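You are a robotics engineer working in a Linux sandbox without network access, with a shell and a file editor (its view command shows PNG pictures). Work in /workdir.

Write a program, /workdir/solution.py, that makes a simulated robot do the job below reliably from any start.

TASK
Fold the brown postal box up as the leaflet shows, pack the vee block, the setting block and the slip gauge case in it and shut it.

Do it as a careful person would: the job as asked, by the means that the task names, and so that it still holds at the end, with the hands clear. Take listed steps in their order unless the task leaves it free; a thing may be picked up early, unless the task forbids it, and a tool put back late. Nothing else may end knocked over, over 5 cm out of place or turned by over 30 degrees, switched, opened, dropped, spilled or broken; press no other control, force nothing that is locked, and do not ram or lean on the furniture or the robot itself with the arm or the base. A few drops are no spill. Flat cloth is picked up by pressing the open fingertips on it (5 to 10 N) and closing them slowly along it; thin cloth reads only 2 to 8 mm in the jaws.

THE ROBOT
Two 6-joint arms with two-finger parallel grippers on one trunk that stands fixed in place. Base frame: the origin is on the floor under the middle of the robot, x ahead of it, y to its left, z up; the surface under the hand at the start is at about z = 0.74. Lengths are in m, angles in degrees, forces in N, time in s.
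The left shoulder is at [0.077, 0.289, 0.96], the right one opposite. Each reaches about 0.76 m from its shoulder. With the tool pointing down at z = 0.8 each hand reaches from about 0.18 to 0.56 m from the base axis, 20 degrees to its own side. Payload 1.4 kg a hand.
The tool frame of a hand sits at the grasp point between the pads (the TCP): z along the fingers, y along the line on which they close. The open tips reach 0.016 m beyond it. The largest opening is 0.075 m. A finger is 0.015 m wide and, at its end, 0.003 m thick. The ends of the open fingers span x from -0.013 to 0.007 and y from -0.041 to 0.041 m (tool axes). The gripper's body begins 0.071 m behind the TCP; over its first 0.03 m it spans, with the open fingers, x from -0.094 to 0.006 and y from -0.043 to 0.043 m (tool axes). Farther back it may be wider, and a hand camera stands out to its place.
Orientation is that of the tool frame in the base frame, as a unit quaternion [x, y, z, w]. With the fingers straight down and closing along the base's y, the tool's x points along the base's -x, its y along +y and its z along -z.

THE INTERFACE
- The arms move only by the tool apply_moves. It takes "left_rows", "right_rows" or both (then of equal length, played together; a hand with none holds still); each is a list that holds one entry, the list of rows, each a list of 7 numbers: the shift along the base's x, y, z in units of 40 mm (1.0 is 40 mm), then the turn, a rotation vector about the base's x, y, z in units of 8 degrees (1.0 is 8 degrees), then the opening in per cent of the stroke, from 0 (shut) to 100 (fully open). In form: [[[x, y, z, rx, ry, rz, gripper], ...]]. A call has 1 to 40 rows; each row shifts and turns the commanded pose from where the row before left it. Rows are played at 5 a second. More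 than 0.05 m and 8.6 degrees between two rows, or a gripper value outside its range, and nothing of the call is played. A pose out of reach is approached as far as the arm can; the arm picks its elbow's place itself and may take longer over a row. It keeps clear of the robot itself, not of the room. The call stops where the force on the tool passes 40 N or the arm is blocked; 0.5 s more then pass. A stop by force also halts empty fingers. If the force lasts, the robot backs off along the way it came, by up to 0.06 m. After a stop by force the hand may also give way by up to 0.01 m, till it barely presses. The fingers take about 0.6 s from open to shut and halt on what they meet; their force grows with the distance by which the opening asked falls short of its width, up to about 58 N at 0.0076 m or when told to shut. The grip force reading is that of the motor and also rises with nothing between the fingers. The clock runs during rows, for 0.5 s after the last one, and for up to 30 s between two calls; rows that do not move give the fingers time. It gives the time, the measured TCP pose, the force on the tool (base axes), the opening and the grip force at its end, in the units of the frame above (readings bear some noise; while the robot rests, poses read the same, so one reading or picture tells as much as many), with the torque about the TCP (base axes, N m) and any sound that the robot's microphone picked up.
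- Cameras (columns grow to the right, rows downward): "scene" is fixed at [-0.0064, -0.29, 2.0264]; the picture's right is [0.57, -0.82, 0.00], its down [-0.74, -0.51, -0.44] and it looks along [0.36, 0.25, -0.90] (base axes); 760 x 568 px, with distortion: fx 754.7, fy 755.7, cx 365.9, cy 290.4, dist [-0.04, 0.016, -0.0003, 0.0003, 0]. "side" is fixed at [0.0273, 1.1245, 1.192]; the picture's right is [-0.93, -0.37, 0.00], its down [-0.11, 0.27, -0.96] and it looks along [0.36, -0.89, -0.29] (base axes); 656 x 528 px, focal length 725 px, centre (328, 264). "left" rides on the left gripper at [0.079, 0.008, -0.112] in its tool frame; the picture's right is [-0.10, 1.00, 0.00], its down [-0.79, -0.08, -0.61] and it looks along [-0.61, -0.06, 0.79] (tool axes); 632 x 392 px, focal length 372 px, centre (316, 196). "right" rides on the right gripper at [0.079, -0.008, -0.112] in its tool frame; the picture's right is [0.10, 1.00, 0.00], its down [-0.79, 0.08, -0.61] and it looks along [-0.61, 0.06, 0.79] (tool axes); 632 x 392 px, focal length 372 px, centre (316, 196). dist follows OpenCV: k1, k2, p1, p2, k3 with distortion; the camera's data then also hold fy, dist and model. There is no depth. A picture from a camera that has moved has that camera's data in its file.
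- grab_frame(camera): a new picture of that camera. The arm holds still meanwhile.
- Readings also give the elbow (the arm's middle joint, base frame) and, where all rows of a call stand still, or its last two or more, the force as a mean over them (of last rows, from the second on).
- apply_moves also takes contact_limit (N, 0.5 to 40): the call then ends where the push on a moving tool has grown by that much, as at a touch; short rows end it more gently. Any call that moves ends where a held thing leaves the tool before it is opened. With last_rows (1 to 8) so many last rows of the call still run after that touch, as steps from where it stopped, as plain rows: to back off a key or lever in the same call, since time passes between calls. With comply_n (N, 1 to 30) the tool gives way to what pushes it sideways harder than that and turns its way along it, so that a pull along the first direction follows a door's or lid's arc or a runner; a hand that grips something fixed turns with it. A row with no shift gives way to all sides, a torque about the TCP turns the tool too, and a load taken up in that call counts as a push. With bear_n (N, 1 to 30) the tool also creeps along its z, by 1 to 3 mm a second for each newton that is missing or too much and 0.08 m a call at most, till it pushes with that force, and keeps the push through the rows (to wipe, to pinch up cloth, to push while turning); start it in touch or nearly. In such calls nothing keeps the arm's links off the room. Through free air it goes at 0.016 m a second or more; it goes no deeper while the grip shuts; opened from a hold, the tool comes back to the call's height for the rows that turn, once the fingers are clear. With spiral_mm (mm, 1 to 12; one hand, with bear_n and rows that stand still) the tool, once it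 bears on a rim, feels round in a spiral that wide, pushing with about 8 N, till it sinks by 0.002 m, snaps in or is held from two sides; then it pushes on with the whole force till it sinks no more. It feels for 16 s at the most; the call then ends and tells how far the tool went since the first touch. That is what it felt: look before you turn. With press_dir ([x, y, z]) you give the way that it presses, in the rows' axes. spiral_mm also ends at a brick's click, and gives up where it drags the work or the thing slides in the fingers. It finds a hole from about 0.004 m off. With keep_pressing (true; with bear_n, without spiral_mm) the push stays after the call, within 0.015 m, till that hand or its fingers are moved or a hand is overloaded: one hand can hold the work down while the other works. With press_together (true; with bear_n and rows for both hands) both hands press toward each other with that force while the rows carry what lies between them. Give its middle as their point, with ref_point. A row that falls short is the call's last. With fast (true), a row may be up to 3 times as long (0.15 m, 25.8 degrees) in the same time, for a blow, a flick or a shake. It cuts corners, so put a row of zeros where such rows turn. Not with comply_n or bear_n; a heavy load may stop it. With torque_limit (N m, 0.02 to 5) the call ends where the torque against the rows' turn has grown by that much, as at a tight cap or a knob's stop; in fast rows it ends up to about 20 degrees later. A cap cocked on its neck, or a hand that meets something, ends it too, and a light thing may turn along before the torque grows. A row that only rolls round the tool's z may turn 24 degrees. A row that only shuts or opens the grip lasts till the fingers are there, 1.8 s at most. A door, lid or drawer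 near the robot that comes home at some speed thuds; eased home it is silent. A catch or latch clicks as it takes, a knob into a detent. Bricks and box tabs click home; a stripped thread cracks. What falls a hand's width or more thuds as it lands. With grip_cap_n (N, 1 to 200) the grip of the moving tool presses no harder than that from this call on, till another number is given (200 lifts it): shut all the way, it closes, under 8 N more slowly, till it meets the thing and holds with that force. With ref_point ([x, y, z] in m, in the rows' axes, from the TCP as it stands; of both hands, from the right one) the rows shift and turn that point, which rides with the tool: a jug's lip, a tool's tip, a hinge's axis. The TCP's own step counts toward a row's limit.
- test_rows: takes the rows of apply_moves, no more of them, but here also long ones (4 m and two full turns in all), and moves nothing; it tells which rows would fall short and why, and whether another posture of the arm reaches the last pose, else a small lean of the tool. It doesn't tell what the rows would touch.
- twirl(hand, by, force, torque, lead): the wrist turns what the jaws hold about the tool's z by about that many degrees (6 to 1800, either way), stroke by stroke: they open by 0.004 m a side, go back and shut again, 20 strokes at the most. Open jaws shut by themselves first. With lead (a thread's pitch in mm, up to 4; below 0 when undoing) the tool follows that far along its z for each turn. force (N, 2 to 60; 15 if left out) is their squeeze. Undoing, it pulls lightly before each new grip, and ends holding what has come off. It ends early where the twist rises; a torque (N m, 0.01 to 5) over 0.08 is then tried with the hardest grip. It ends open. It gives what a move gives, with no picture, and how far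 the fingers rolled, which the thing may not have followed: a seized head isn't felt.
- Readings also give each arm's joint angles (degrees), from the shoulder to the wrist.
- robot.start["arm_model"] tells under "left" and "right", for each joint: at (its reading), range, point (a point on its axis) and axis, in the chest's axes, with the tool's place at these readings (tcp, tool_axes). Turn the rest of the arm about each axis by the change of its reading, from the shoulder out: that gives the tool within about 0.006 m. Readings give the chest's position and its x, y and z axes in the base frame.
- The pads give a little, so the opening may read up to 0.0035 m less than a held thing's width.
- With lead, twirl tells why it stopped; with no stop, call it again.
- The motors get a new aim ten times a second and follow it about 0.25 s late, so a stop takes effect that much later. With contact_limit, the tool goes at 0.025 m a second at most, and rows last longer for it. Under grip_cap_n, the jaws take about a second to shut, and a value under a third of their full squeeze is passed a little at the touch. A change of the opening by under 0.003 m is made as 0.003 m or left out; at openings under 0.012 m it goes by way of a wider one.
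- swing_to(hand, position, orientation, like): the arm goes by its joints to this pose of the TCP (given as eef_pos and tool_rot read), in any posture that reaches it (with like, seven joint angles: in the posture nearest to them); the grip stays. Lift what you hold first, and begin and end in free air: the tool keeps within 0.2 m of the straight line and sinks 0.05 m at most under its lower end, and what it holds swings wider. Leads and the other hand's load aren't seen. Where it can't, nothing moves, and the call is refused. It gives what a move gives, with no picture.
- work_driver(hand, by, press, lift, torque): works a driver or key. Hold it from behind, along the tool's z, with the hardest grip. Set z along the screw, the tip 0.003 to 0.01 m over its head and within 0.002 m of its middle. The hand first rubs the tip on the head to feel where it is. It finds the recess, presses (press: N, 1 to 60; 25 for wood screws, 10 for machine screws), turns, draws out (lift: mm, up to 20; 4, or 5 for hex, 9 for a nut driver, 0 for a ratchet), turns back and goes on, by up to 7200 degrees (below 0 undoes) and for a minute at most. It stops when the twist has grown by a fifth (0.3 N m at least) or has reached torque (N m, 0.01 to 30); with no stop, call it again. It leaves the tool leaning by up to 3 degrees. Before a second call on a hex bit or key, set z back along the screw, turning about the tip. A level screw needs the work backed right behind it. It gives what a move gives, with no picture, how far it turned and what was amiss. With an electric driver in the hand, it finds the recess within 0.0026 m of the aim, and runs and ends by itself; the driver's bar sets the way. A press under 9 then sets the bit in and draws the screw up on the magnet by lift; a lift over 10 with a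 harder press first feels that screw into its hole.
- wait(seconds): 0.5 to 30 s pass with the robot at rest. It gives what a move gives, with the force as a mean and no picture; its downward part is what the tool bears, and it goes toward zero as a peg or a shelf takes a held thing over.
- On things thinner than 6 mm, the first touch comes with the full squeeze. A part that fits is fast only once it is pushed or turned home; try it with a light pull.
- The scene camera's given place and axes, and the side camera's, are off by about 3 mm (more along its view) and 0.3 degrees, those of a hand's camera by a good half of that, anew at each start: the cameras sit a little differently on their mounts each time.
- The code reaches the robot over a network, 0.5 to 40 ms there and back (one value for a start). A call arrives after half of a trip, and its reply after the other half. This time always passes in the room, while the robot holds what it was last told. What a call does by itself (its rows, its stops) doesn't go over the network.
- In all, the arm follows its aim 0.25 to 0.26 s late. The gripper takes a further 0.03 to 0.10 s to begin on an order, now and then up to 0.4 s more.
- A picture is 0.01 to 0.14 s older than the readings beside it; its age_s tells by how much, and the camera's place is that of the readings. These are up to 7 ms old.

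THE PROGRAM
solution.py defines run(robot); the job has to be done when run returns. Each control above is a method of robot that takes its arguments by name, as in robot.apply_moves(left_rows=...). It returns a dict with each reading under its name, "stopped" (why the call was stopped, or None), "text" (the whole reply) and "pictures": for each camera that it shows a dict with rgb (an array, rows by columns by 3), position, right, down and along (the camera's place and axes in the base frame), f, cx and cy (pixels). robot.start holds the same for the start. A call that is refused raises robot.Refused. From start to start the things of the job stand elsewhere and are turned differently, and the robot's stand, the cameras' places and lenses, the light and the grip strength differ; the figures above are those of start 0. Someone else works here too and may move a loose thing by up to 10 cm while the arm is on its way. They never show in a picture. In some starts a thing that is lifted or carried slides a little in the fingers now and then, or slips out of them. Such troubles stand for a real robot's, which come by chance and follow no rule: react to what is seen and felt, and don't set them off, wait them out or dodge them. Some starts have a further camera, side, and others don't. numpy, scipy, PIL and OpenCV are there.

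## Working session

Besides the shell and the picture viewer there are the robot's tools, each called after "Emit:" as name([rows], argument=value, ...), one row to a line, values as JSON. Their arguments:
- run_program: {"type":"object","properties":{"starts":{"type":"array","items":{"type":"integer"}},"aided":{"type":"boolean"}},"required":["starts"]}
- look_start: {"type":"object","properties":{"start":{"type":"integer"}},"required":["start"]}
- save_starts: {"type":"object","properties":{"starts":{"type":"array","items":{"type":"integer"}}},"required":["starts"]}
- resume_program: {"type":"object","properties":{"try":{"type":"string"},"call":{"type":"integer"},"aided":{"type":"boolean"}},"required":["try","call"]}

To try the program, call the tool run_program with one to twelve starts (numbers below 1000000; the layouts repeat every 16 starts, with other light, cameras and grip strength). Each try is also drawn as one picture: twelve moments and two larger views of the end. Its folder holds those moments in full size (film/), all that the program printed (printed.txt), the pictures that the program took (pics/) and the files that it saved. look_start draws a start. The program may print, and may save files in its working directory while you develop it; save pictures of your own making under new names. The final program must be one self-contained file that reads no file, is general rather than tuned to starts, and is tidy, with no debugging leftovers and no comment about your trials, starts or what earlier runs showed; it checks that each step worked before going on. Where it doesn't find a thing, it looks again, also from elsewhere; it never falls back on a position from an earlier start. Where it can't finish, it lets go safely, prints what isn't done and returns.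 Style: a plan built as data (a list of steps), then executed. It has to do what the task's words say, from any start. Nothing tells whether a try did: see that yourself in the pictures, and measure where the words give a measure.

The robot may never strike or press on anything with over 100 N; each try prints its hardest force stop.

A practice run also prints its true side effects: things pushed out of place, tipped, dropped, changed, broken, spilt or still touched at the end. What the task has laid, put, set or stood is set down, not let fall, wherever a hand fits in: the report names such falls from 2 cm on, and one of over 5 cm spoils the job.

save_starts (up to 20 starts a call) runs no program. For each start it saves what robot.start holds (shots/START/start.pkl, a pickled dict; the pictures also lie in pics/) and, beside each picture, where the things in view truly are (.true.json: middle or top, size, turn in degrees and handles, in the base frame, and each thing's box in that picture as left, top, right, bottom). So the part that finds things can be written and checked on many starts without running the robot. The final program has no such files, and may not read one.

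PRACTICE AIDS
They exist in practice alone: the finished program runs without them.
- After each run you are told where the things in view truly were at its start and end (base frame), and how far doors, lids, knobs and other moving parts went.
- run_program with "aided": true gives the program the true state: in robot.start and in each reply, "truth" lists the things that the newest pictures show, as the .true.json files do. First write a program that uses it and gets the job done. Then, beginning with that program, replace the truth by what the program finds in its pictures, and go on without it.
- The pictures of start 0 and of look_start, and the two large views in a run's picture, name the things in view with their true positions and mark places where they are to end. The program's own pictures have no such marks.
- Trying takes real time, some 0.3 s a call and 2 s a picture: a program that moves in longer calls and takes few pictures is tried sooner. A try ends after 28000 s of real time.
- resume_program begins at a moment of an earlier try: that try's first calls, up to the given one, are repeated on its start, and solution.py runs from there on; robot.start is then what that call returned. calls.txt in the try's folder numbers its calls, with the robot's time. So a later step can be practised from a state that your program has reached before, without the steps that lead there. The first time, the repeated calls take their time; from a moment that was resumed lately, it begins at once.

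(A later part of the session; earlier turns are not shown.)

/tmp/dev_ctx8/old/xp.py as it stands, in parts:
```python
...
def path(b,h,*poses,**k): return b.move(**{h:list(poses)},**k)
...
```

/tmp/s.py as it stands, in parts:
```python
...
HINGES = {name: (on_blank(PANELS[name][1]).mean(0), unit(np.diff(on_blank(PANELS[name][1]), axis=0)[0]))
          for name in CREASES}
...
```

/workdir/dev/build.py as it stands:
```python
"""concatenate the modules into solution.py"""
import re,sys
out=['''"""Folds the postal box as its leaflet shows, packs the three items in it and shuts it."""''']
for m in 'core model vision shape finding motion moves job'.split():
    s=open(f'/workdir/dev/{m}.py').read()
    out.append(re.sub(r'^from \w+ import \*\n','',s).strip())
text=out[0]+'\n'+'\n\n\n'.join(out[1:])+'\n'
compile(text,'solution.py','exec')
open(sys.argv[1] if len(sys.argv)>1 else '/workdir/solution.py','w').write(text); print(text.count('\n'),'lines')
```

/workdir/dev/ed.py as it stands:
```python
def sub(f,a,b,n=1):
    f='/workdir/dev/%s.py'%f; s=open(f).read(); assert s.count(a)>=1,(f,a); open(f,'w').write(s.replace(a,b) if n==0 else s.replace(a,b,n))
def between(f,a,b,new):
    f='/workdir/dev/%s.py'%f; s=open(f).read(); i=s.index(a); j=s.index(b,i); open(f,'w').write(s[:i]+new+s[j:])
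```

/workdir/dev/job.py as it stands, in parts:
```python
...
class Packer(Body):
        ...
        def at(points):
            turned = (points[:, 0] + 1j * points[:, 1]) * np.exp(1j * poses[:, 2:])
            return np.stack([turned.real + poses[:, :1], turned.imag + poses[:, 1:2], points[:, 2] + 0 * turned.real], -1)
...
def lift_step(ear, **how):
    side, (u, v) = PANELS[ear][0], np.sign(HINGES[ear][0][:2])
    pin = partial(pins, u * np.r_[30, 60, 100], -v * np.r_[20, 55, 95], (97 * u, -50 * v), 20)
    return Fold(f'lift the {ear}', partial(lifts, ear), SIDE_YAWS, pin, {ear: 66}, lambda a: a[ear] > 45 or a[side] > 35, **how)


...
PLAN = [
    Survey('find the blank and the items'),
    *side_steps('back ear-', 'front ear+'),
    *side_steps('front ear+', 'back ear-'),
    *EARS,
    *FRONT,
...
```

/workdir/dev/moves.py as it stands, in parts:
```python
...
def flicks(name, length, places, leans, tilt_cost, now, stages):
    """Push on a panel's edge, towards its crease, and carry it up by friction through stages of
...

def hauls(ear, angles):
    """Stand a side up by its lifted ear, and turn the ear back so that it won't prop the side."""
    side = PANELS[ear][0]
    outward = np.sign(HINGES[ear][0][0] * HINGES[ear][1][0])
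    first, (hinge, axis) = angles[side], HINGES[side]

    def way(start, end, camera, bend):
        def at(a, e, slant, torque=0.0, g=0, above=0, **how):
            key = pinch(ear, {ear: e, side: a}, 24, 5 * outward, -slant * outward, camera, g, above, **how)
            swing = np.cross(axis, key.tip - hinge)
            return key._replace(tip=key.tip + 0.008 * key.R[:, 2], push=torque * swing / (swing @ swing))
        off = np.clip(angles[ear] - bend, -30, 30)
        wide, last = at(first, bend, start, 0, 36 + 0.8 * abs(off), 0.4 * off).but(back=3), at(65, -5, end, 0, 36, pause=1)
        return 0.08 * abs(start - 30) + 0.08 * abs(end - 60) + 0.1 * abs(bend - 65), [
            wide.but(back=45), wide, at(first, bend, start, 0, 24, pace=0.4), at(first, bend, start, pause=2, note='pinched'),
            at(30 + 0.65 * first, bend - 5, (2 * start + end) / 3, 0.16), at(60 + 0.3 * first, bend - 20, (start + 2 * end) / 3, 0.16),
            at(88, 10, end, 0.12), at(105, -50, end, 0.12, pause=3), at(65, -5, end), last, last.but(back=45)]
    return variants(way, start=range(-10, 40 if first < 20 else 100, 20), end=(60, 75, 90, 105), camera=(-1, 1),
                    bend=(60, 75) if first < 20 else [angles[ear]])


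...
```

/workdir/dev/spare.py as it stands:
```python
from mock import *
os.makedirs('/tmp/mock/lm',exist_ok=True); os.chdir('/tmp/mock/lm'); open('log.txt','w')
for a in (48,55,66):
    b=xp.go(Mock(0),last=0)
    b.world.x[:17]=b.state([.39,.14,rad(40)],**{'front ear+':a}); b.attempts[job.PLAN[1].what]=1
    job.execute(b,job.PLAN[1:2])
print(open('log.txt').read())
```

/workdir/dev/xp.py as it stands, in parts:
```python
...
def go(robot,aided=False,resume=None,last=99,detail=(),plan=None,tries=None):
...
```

View /workdir/v/b.png

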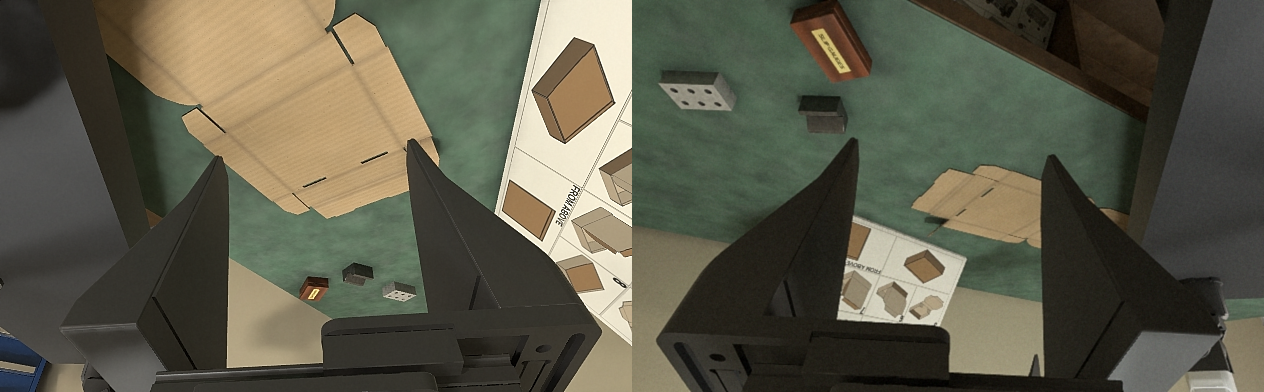

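```bash
cd /workdir/dev && python3 - <<'E'
from ed import sub
sub('moves',"steep=(5, 20))","steep=(5, 20, 32))")
E
cd .. && python3 dev/spare.py | grep -v "^LEFT\|^left\|^0 find"; cat > solution.py <<'E'
import sys; sys.path[:0]=['/workdir/dev','/workdir']
from xp import *
def weak(ear,angles):
    return flicks(ear,49,[-4*np.sign(HINGES[ear][0][0]*HINGES[ear][1][0])],(4.5,2,8),2.0,angles,[({ear:a},49-i,*p) for a,i,*p in ((13,0,6.5),(26,0,5.5,1),(42,1,4,2.5),(60,5,2.4,1.5),(75,11,1.7,0),(90,13,1.4,0))])
def run(robot): go(robot,plan=[PLAN[0],lift_step('front ear+')._replace(ways=partial(weak,'front ear+')),*PLAN[1:9]])
E
```

```text
1 lift the back ear-  t=4.6 call=4 real=0
  move_box.by_grip left room 4 merit 98 #14 (390,140,40)
  Fold.do.ways right room 20 merit 106 #23 (400,70,125)
1 lift the back ear-  t=4.6 call=4 real=0
  move_box.by_grip left room 2 merit 98 #55 (390,140,40)
  Fold.do.ways right room 20 merit 106 #23 (400,70,125)
1 lift the back ear-  t=4.6 call=4 real=0
  move_box.by_grip right room 12 merit 103 #47 (390,140,40)
  Fold.do.ways right room 20 merit 106 #23 (400,70,125)
```

Emit:
run_program(starts=[1008], aided=true)

```text
start 1008: the program ran to its end; ended at 368 s after 161 calls; force stops 0; side effects: none; picture: runs/186_start1008/film.png
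truly, at the start (base frame, m): brown postal box middle [0.37, 0.101, 0.741], turned 39.0 degrees; vee block middle [0.513, -0.14, 0.752], turned -109.0 degrees; brown postal box inside top [0.369, 0.102, 0.743], turned 39.0 degrees; setting block middle [0.63, -0.214, 0.75], turned -19.0 degrees; slip gauge case middle [0.442, -0.224, 0.751], turned 87.0 degrees; brown postal box left side middle [0.292, 0.038, 0.741], turned to 0.0 degrees (shut 90.0, open 0.0); brown postal box left back ear middle [0.236, 0.108, 0.741], turned to 0.0 degrees (shut 90.0, open 0.0); brown postal box left front ear middle [0.349, -0.034, 0.741], turned to 0.0 degrees (shut 90.0, open 0.0); brown postal box back wall middle [0.314, 0.171, 0.741], turned to -0.0 degrees (shut 90.0, open 0.0); brown postal box front wall middle [0.427, 0.03, 0.741], turned to -0.0 degrees (shut 90.0, open 0.0); brown postal box left lid wing middle [0.188, 0.183, 0.741], turned to 0.0 degrees (shut 90.0, open 0.0); brown postal box wall top middle [0.441, 0.012, 0.741], turned to 0.0 degrees (shut 90.0, open 0.0); brown postal box inner wall middle [0.455, -0.005, 0.741], turned to 0.0 degrees (shut 90.0, open 0.0); brown postal box lid middle [0.26, 0.238, 0.741], turned to 0.0 degrees (shut 90.0, open 0.0); brown postal box right side middle [0.449, 0.163, 0.741], turned to 0.0 degrees (shut 90.0, open 0.0); brown postal box right back ear middle [0.393, 0.233, 0.741], turned to 0.0 degrees (shut 90.0, open 0.0)
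truly, at the end (base frame, m): brown postal box middle [0.389, 0.075, 0.742], turned 130.0 degrees; vee block middle [0.513, -0.14, 0.752], turned -109.0 degrees; brown postal box inside top [0.388, 0.074, 0.743], turned 130.0 degrees; setting block middle [0.63, -0.214, 0.75], turned -19.0 degrees; slip gauge case middle [0.442, -0.224, 0.751], turned 87.0 degrees; brown postal box right front ear middle [0.399, 0.203, 0.761], turned to -28.0 degrees (shut 90.0, open 0.0); brown postal box left lid wing middle [0.31, -0.109, 0.742], turned to 0.0 degrees (shut 90.0, open 0.0); brown postal box lid flap middle [0.192, -0.089, 0.741], turned to -0.0 degrees (shut 90.0, open 0.0); brown postal box right side middle [0.338, 0.137, 0.761], turned to 92.2 degrees (shut 90.0, open 0.0); brown postal box left back ear middle [0.377, -0.049, 0.761], turned to -19.5 degrees (shut 90.0, open 0.0); brown postal box lid middle [0.254, -0.038, 0.742], turned to -0.1 degrees (shut 90.0, open 0.0); brown postal box right back ear middle [0.264, 0.093, 0.761], turned to -38.8 degrees (shut 90.0, open 0.0); brown postal box inner wall middle [0.493, 0.162, 0.742], turned to -0.0 degrees (shut 90.0, open 0.0); brown postal box wall top middle [0.476, 0.148, 0.742], turned to -0.0 degrees (shut 90.0, open 0.0); brown postal box front wall middle [0.459, 0.133, 0.742], turned to 0.2 degrees (shut 90.0, open 0.0); brown postal box back wall middle [0.32, 0.017, 0.742], turned to 0.1 degrees (shut 90.0, open 0.0)
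truly, parts that move: brown postal box left side turns from 90 (shut) to 0 (open) degrees: 0 at the start, 0 to 157.9 on the way, 93.3 at the end; brown postal box left back ear turns from 90 (shut) to 0 (open) degrees: 0 at the start, -70.3 to 75 on the way, -19.5 at the end; brown postal box left front ear turns from 90 (shut) to 0 (open) degrees: 0 at the start, -69.2 to 0.2 on the way, -41.1 at the end; brown postal box back wall turns from 90 (shut) to 0 (open) degrees: -0 at the start, -0.1 to 0.1 on the way, 0.1 at the end; brown postal box front wall turns from 90 (shut) to 0 (open) degrees: -0 at the start, -0 to 0.2 on the way, 0.2 at the end; brown postal box left lid wing turns from 90 (shut) to 0 (open) degrees: 0 at the start, 0 to 0 on the way, 0 at the end; brown postal box wall top turns from 90 (shut) to 0 (open) degrees: 0 at the start, 0 to 0 on the way, -0 at the end; brown postal box inner wall turns from 90 (shut) to 0 (open) degrees: 0 at the start, 0 to 0 on the way, -0 at the end
left: []
```

```bash
cd /workdir && cut -c1-130 runs/186_start1008/log.txt | tail -70
```

```text
0 find the blank and the items  t=0.0 call=0 real=0
    => i11 box(1,0,0) peak 8
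5 lift the front ear+  t=29.2 call=25 real=24
  Fold.do.ways left room 2 merit 93 #18 (373,102,39)
    sight v15 corr (4,-2,0)
    => i16 box(4,0,0) fe+=40 peak 26
5 lift the front ear+  t=68.9 call=40 real=62
  move_box.by_touch left room 25 merit 116 #75 (376,105,39)
    => i21 box(2,-5,3) peak 5
  Fold.do.ways left room 18 merit 102 #22 (365,187,42)
    => i25 box(1,1,-0) fe+=50 peak 26
1 lift the back ear-  t=124.2 call=65 real=118
  move_box.by_grip left room 0 merit 95 #14 (365,189,42)
    => i30 box(4,1,0) peak 6
  Fold.do.ways right room 23 merit 108 #21 (397,73,125)
    => i34 box(0,0,0) be-=66 peak 24
2 haul the side- up  t=180.0 call=89 real=176
  Fold.do.ways right room 15 merit 109 #35 (398,72,126)
    sight v37 corr (-2,-4,-1)
    => i38 box(-1,1,-0) s-=52 be-=-7 peak 26
3 fold the side- over  t=215.2 call=102 real=215
  Fold.do.ways left room 25 merit 116 #15 (398,71,125)
    => i42 box(3,0,0) s-=75 peak 21
4 crease the side-  t=241.8 call=113 real=237
  Fold.do.ways left room 23 merit 116 #15 (397,73,126)
    => i46 box(10,-1,1) s-=93 fe-=-41 be-=-20 peak 23
6 haul the side+ up  t=272.4 call=125 real=267
  Fold.do.ways left room 17 merit 109 #36 (392,82,126)
    => i50 box(-4,2,3) s+=53 fe+=-5 peak 27
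7 fold the side+ over  t=308.6 call=138 real=306
  Fold.do.ways right room 15 merit 111 #12 (393,77,130)
    => i54 box(2,0,0) s+=72 peak 23
8 crease the side+  t=336.7 call=149 real=331
  Fold.do.ways right room 18 merit 112 #12 (392,78,130)
    => i58 box(-3,0,-0) s+=92 fe+=-28 be+=-39 peak 22
LEFT [] t=368 real=361
```

```bash
cd /workdir; cat > solution.py <<'E'
import sys; sys.path[:0]=['/workdir/dev','/workdir']
from xp import *
import inspect as I
exec(I.getsource(hauls).replace('def hauls','def half').replace('at(88, 10,','at(88, 30,').replace('at(105, -50,','at(105, 5,').replace('at(65, -5,','at(65, 25,'))
def run(robot): go(robot,plan=[*PLAN[:2],PLAN[2]._replace(what='half',ways=partial(half,'back ear-'),leaves={'back ear-':25,'side-':53},needs=lambda a:a['side-']>35),*PLAN[2:5]])
E
```

```text
(no output)
```

Emit:
run_program(starts=[4035], aided=true)

```text
start 4035: the program ran to its end; ended at 186 s after 87 calls; force stops 0; side effects: none; picture: runs/187_start4035/film.png
truly, at the start (base frame, m): brown postal box middle [0.397, 0.093, 0.741], turned -73.0 degrees; vee block middle [0.354, -0.113, 0.752], turned 177.0 degrees; brown postal box inside top [0.398, 0.093, 0.743], turned -73.0 degrees; setting block middle [0.438, -0.135, 0.75], turned -26.0 degrees; slip gauge case middle [0.566, -0.158, 0.751], turned -71.0 degrees; brown postal box front wall middle [0.31, 0.066, 0.741], turned to -0.0 degrees (shut 90.0, open 0.0); brown postal box left front ear middle [0.28, 0.162, 0.741], turned to -0.0 degrees (shut 90.0, open 0.0); brown postal box wall top middle [0.288, 0.06, 0.741], turned to -0.0 degrees (shut 90.0, open 0.0); brown postal box inner wall middle [0.267, 0.054, 0.741], turned to -0.0 degrees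 (shut 90.0, open 0.0); brown postal box left side middle [0.368, 0.189, 0.741], turned to 0.0 degrees (shut 90.0, open 0.0); brown postal box right front ear middle [0.338, -0.03, 0.741], turned to 0.0 degrees (shut 90.0, open 0.0); brown postal box right side middle [0.426, -0.004, 0.741], turned to 0.0 degrees (shut 90.0, open 0.0); brown postal box back wall middle [0.484, 0.119, 0.741], turned to -0.0 degrees (shut 90.0, open 0.0); brown postal box left back ear middle [0.454, 0.215, 0.741], turned to 0.0 degrees (shut 90.0, open 0.0); brown postal box right back ear middle [0.512, 0.022, 0.741], turned to 0.0 degrees (shut 90.0, open 0.0); brown postal box lid middle [0.566, 0.143, 0.741], turned to -0.0 degrees (shut 90.0, open 0.0)
truly, at the end (base frame, m): brown postal box middle [0.403, 0.071, 0.742], turned -59.0 degrees; vee block middle [0.354, -0.113, 0.752], turned 177.0 degrees; brown postal box inside top [0.405, 0.072, 0.743], turned -59.0 degrees; setting block middle [0.438, -0.135, 0.75], turned -26.0 degrees; slip gauge case middle [0.566, -0.158, 0.751], turned -71.0 degrees; brown postal box left back ear middle [0.435, 0.192, 0.761], turned to -19.4 degrees (shut 90.0, open 0.0); brown postal box left side middle [0.362, 0.14, 0.761], turned to 92.5 degrees (shut 90.0, open 0.0); brown postal box left lid wing middle [0.511, 0.24, 0.742], turned to 0.0 degrees (shut 90.0, open 0.0); brown postal box right front ear middle [0.375, -0.062, 0.742], turned to 0.1 degrees (shut 90.0, open 0.0); brown postal box left front ear middle [0.281, 0.11, 0.761], turned to -40.7 degrees (shut 90.0, open 0.0); brown postal box inner wall middle [0.287, 0.002, 0.742], turned to -0.0 degrees (shut 90.0, open 0.0); brown postal box wall top middle [0.306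, 0.013, 0.742], turned to -0.0 degrees (shut 90.0, open 0.0); brown postal box back wall middle [0.482, 0.117, 0.742], turned to -0.0 degrees (shut 90.0, open 0.0); brown postal box front wall middle [0.325, 0.025, 0.742], turned to 0.2 degrees (shut 90.0, open 0.0); brown postal box lid middle [0.555, 0.16, 0.741], turned to 0.0 degrees (shut 90.0, open 0.0); brown postal box right side middle [0.455, -0.016, 0.742], turned to 0.0 degrees (shut 90.0, open 0.0)
truly, parts that move: brown postal box front wall turns from 90 (shut) to 0 (open) degrees: -0 at the start, -0 to 0.3 on the way, 0.2 at the end; brown postal box left front ear turns from 90 (shut) to 0 (open) degrees: -0 at the start, -46.8 to -0 on the way, -40.7 at the end; brown postal box wall top turns from 90 (shut) to 0 (open) degrees: -0 at the start, -0 to -0 on the way, -0 at the end; brown postal box inner wall turns from 90 (shut) to 0 (open) degrees: -0 at the start, -0 to -0 on the way, -0 at the end; brown postal box left side turns from 90 (shut) to 0 (open) degrees: 0 at the start, 0 to 151.9 on the way, 92.5 at the end; brown postal box right front ear turns from 90 (shut) to 0 (open) degrees: 0 at the start, 0 to 0.1 on the way, 0.1 at the end; brown postal box right side turns from 90 (shut) to 0 (open) degrees: 0 at the start, 0 to 0 on the way, 0 at the end; brown postal box back wall turns from 90 (shut) to 0 (open) degrees: -0 at the start, -0 to -0 on the way, -0 at the end
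left: []
```

```bash
cd /workdir && cut -c1-130 runs/187_start4035/log.txt | tail -70
```

```text
0 find the blank and the items  t=0.0 call=0 real=0
    => i11 box(-1,-1,-0) peak 11
1 lift the back ear-  t=28.1 call=25 real=26
  Fold.do.ways left room 9 merit 99 #18 (397,93,-73)
    => i16 box(-1,1,0) be-=65 peak 25
1 half  t=62.0 call=40 real=60
  Fold.do.ways left room 18 merit 107 #41 (398,94,-73)
    sight v19 corr (-4,0,1)
    => i20 box(20,-1,13) s-=48 be-=47 peak 26
2 haul the side- up  t=93.9 call=52 real=91
  Fold.do.ways left room 19 merit 104 #34 (403,75,-60)
    => i24 box(0,1,-0) s-=54 be-=-7 peak 27
3 fold the side- over  t=128.4 call=65 real=125
  Fold.do.ways right room 16 merit 111 #2 (403,75,-60)
    => i28 box(0,0,0) s-=73 peak 22
4 crease the side-  t=155.6 call=76 real=146
  Fold.do.ways right room 21 merit 111 #2 (403,75,-60)
    => i32 box(3,1,0) s-=92 fe-=-41 be-=-19 peak 23
LEFT [] t=186 real=175
```

```bash
cd /workdir && python3 dev/build.py && awk 'length>140' solution.py; python3 -c "import solution" && mkdir -p dev/old/run188 && cp dev/{core,model,vision,shape,finding,motion,moves,job}.py solution.py dev/old/run188/
```

```text
2352 lines
```

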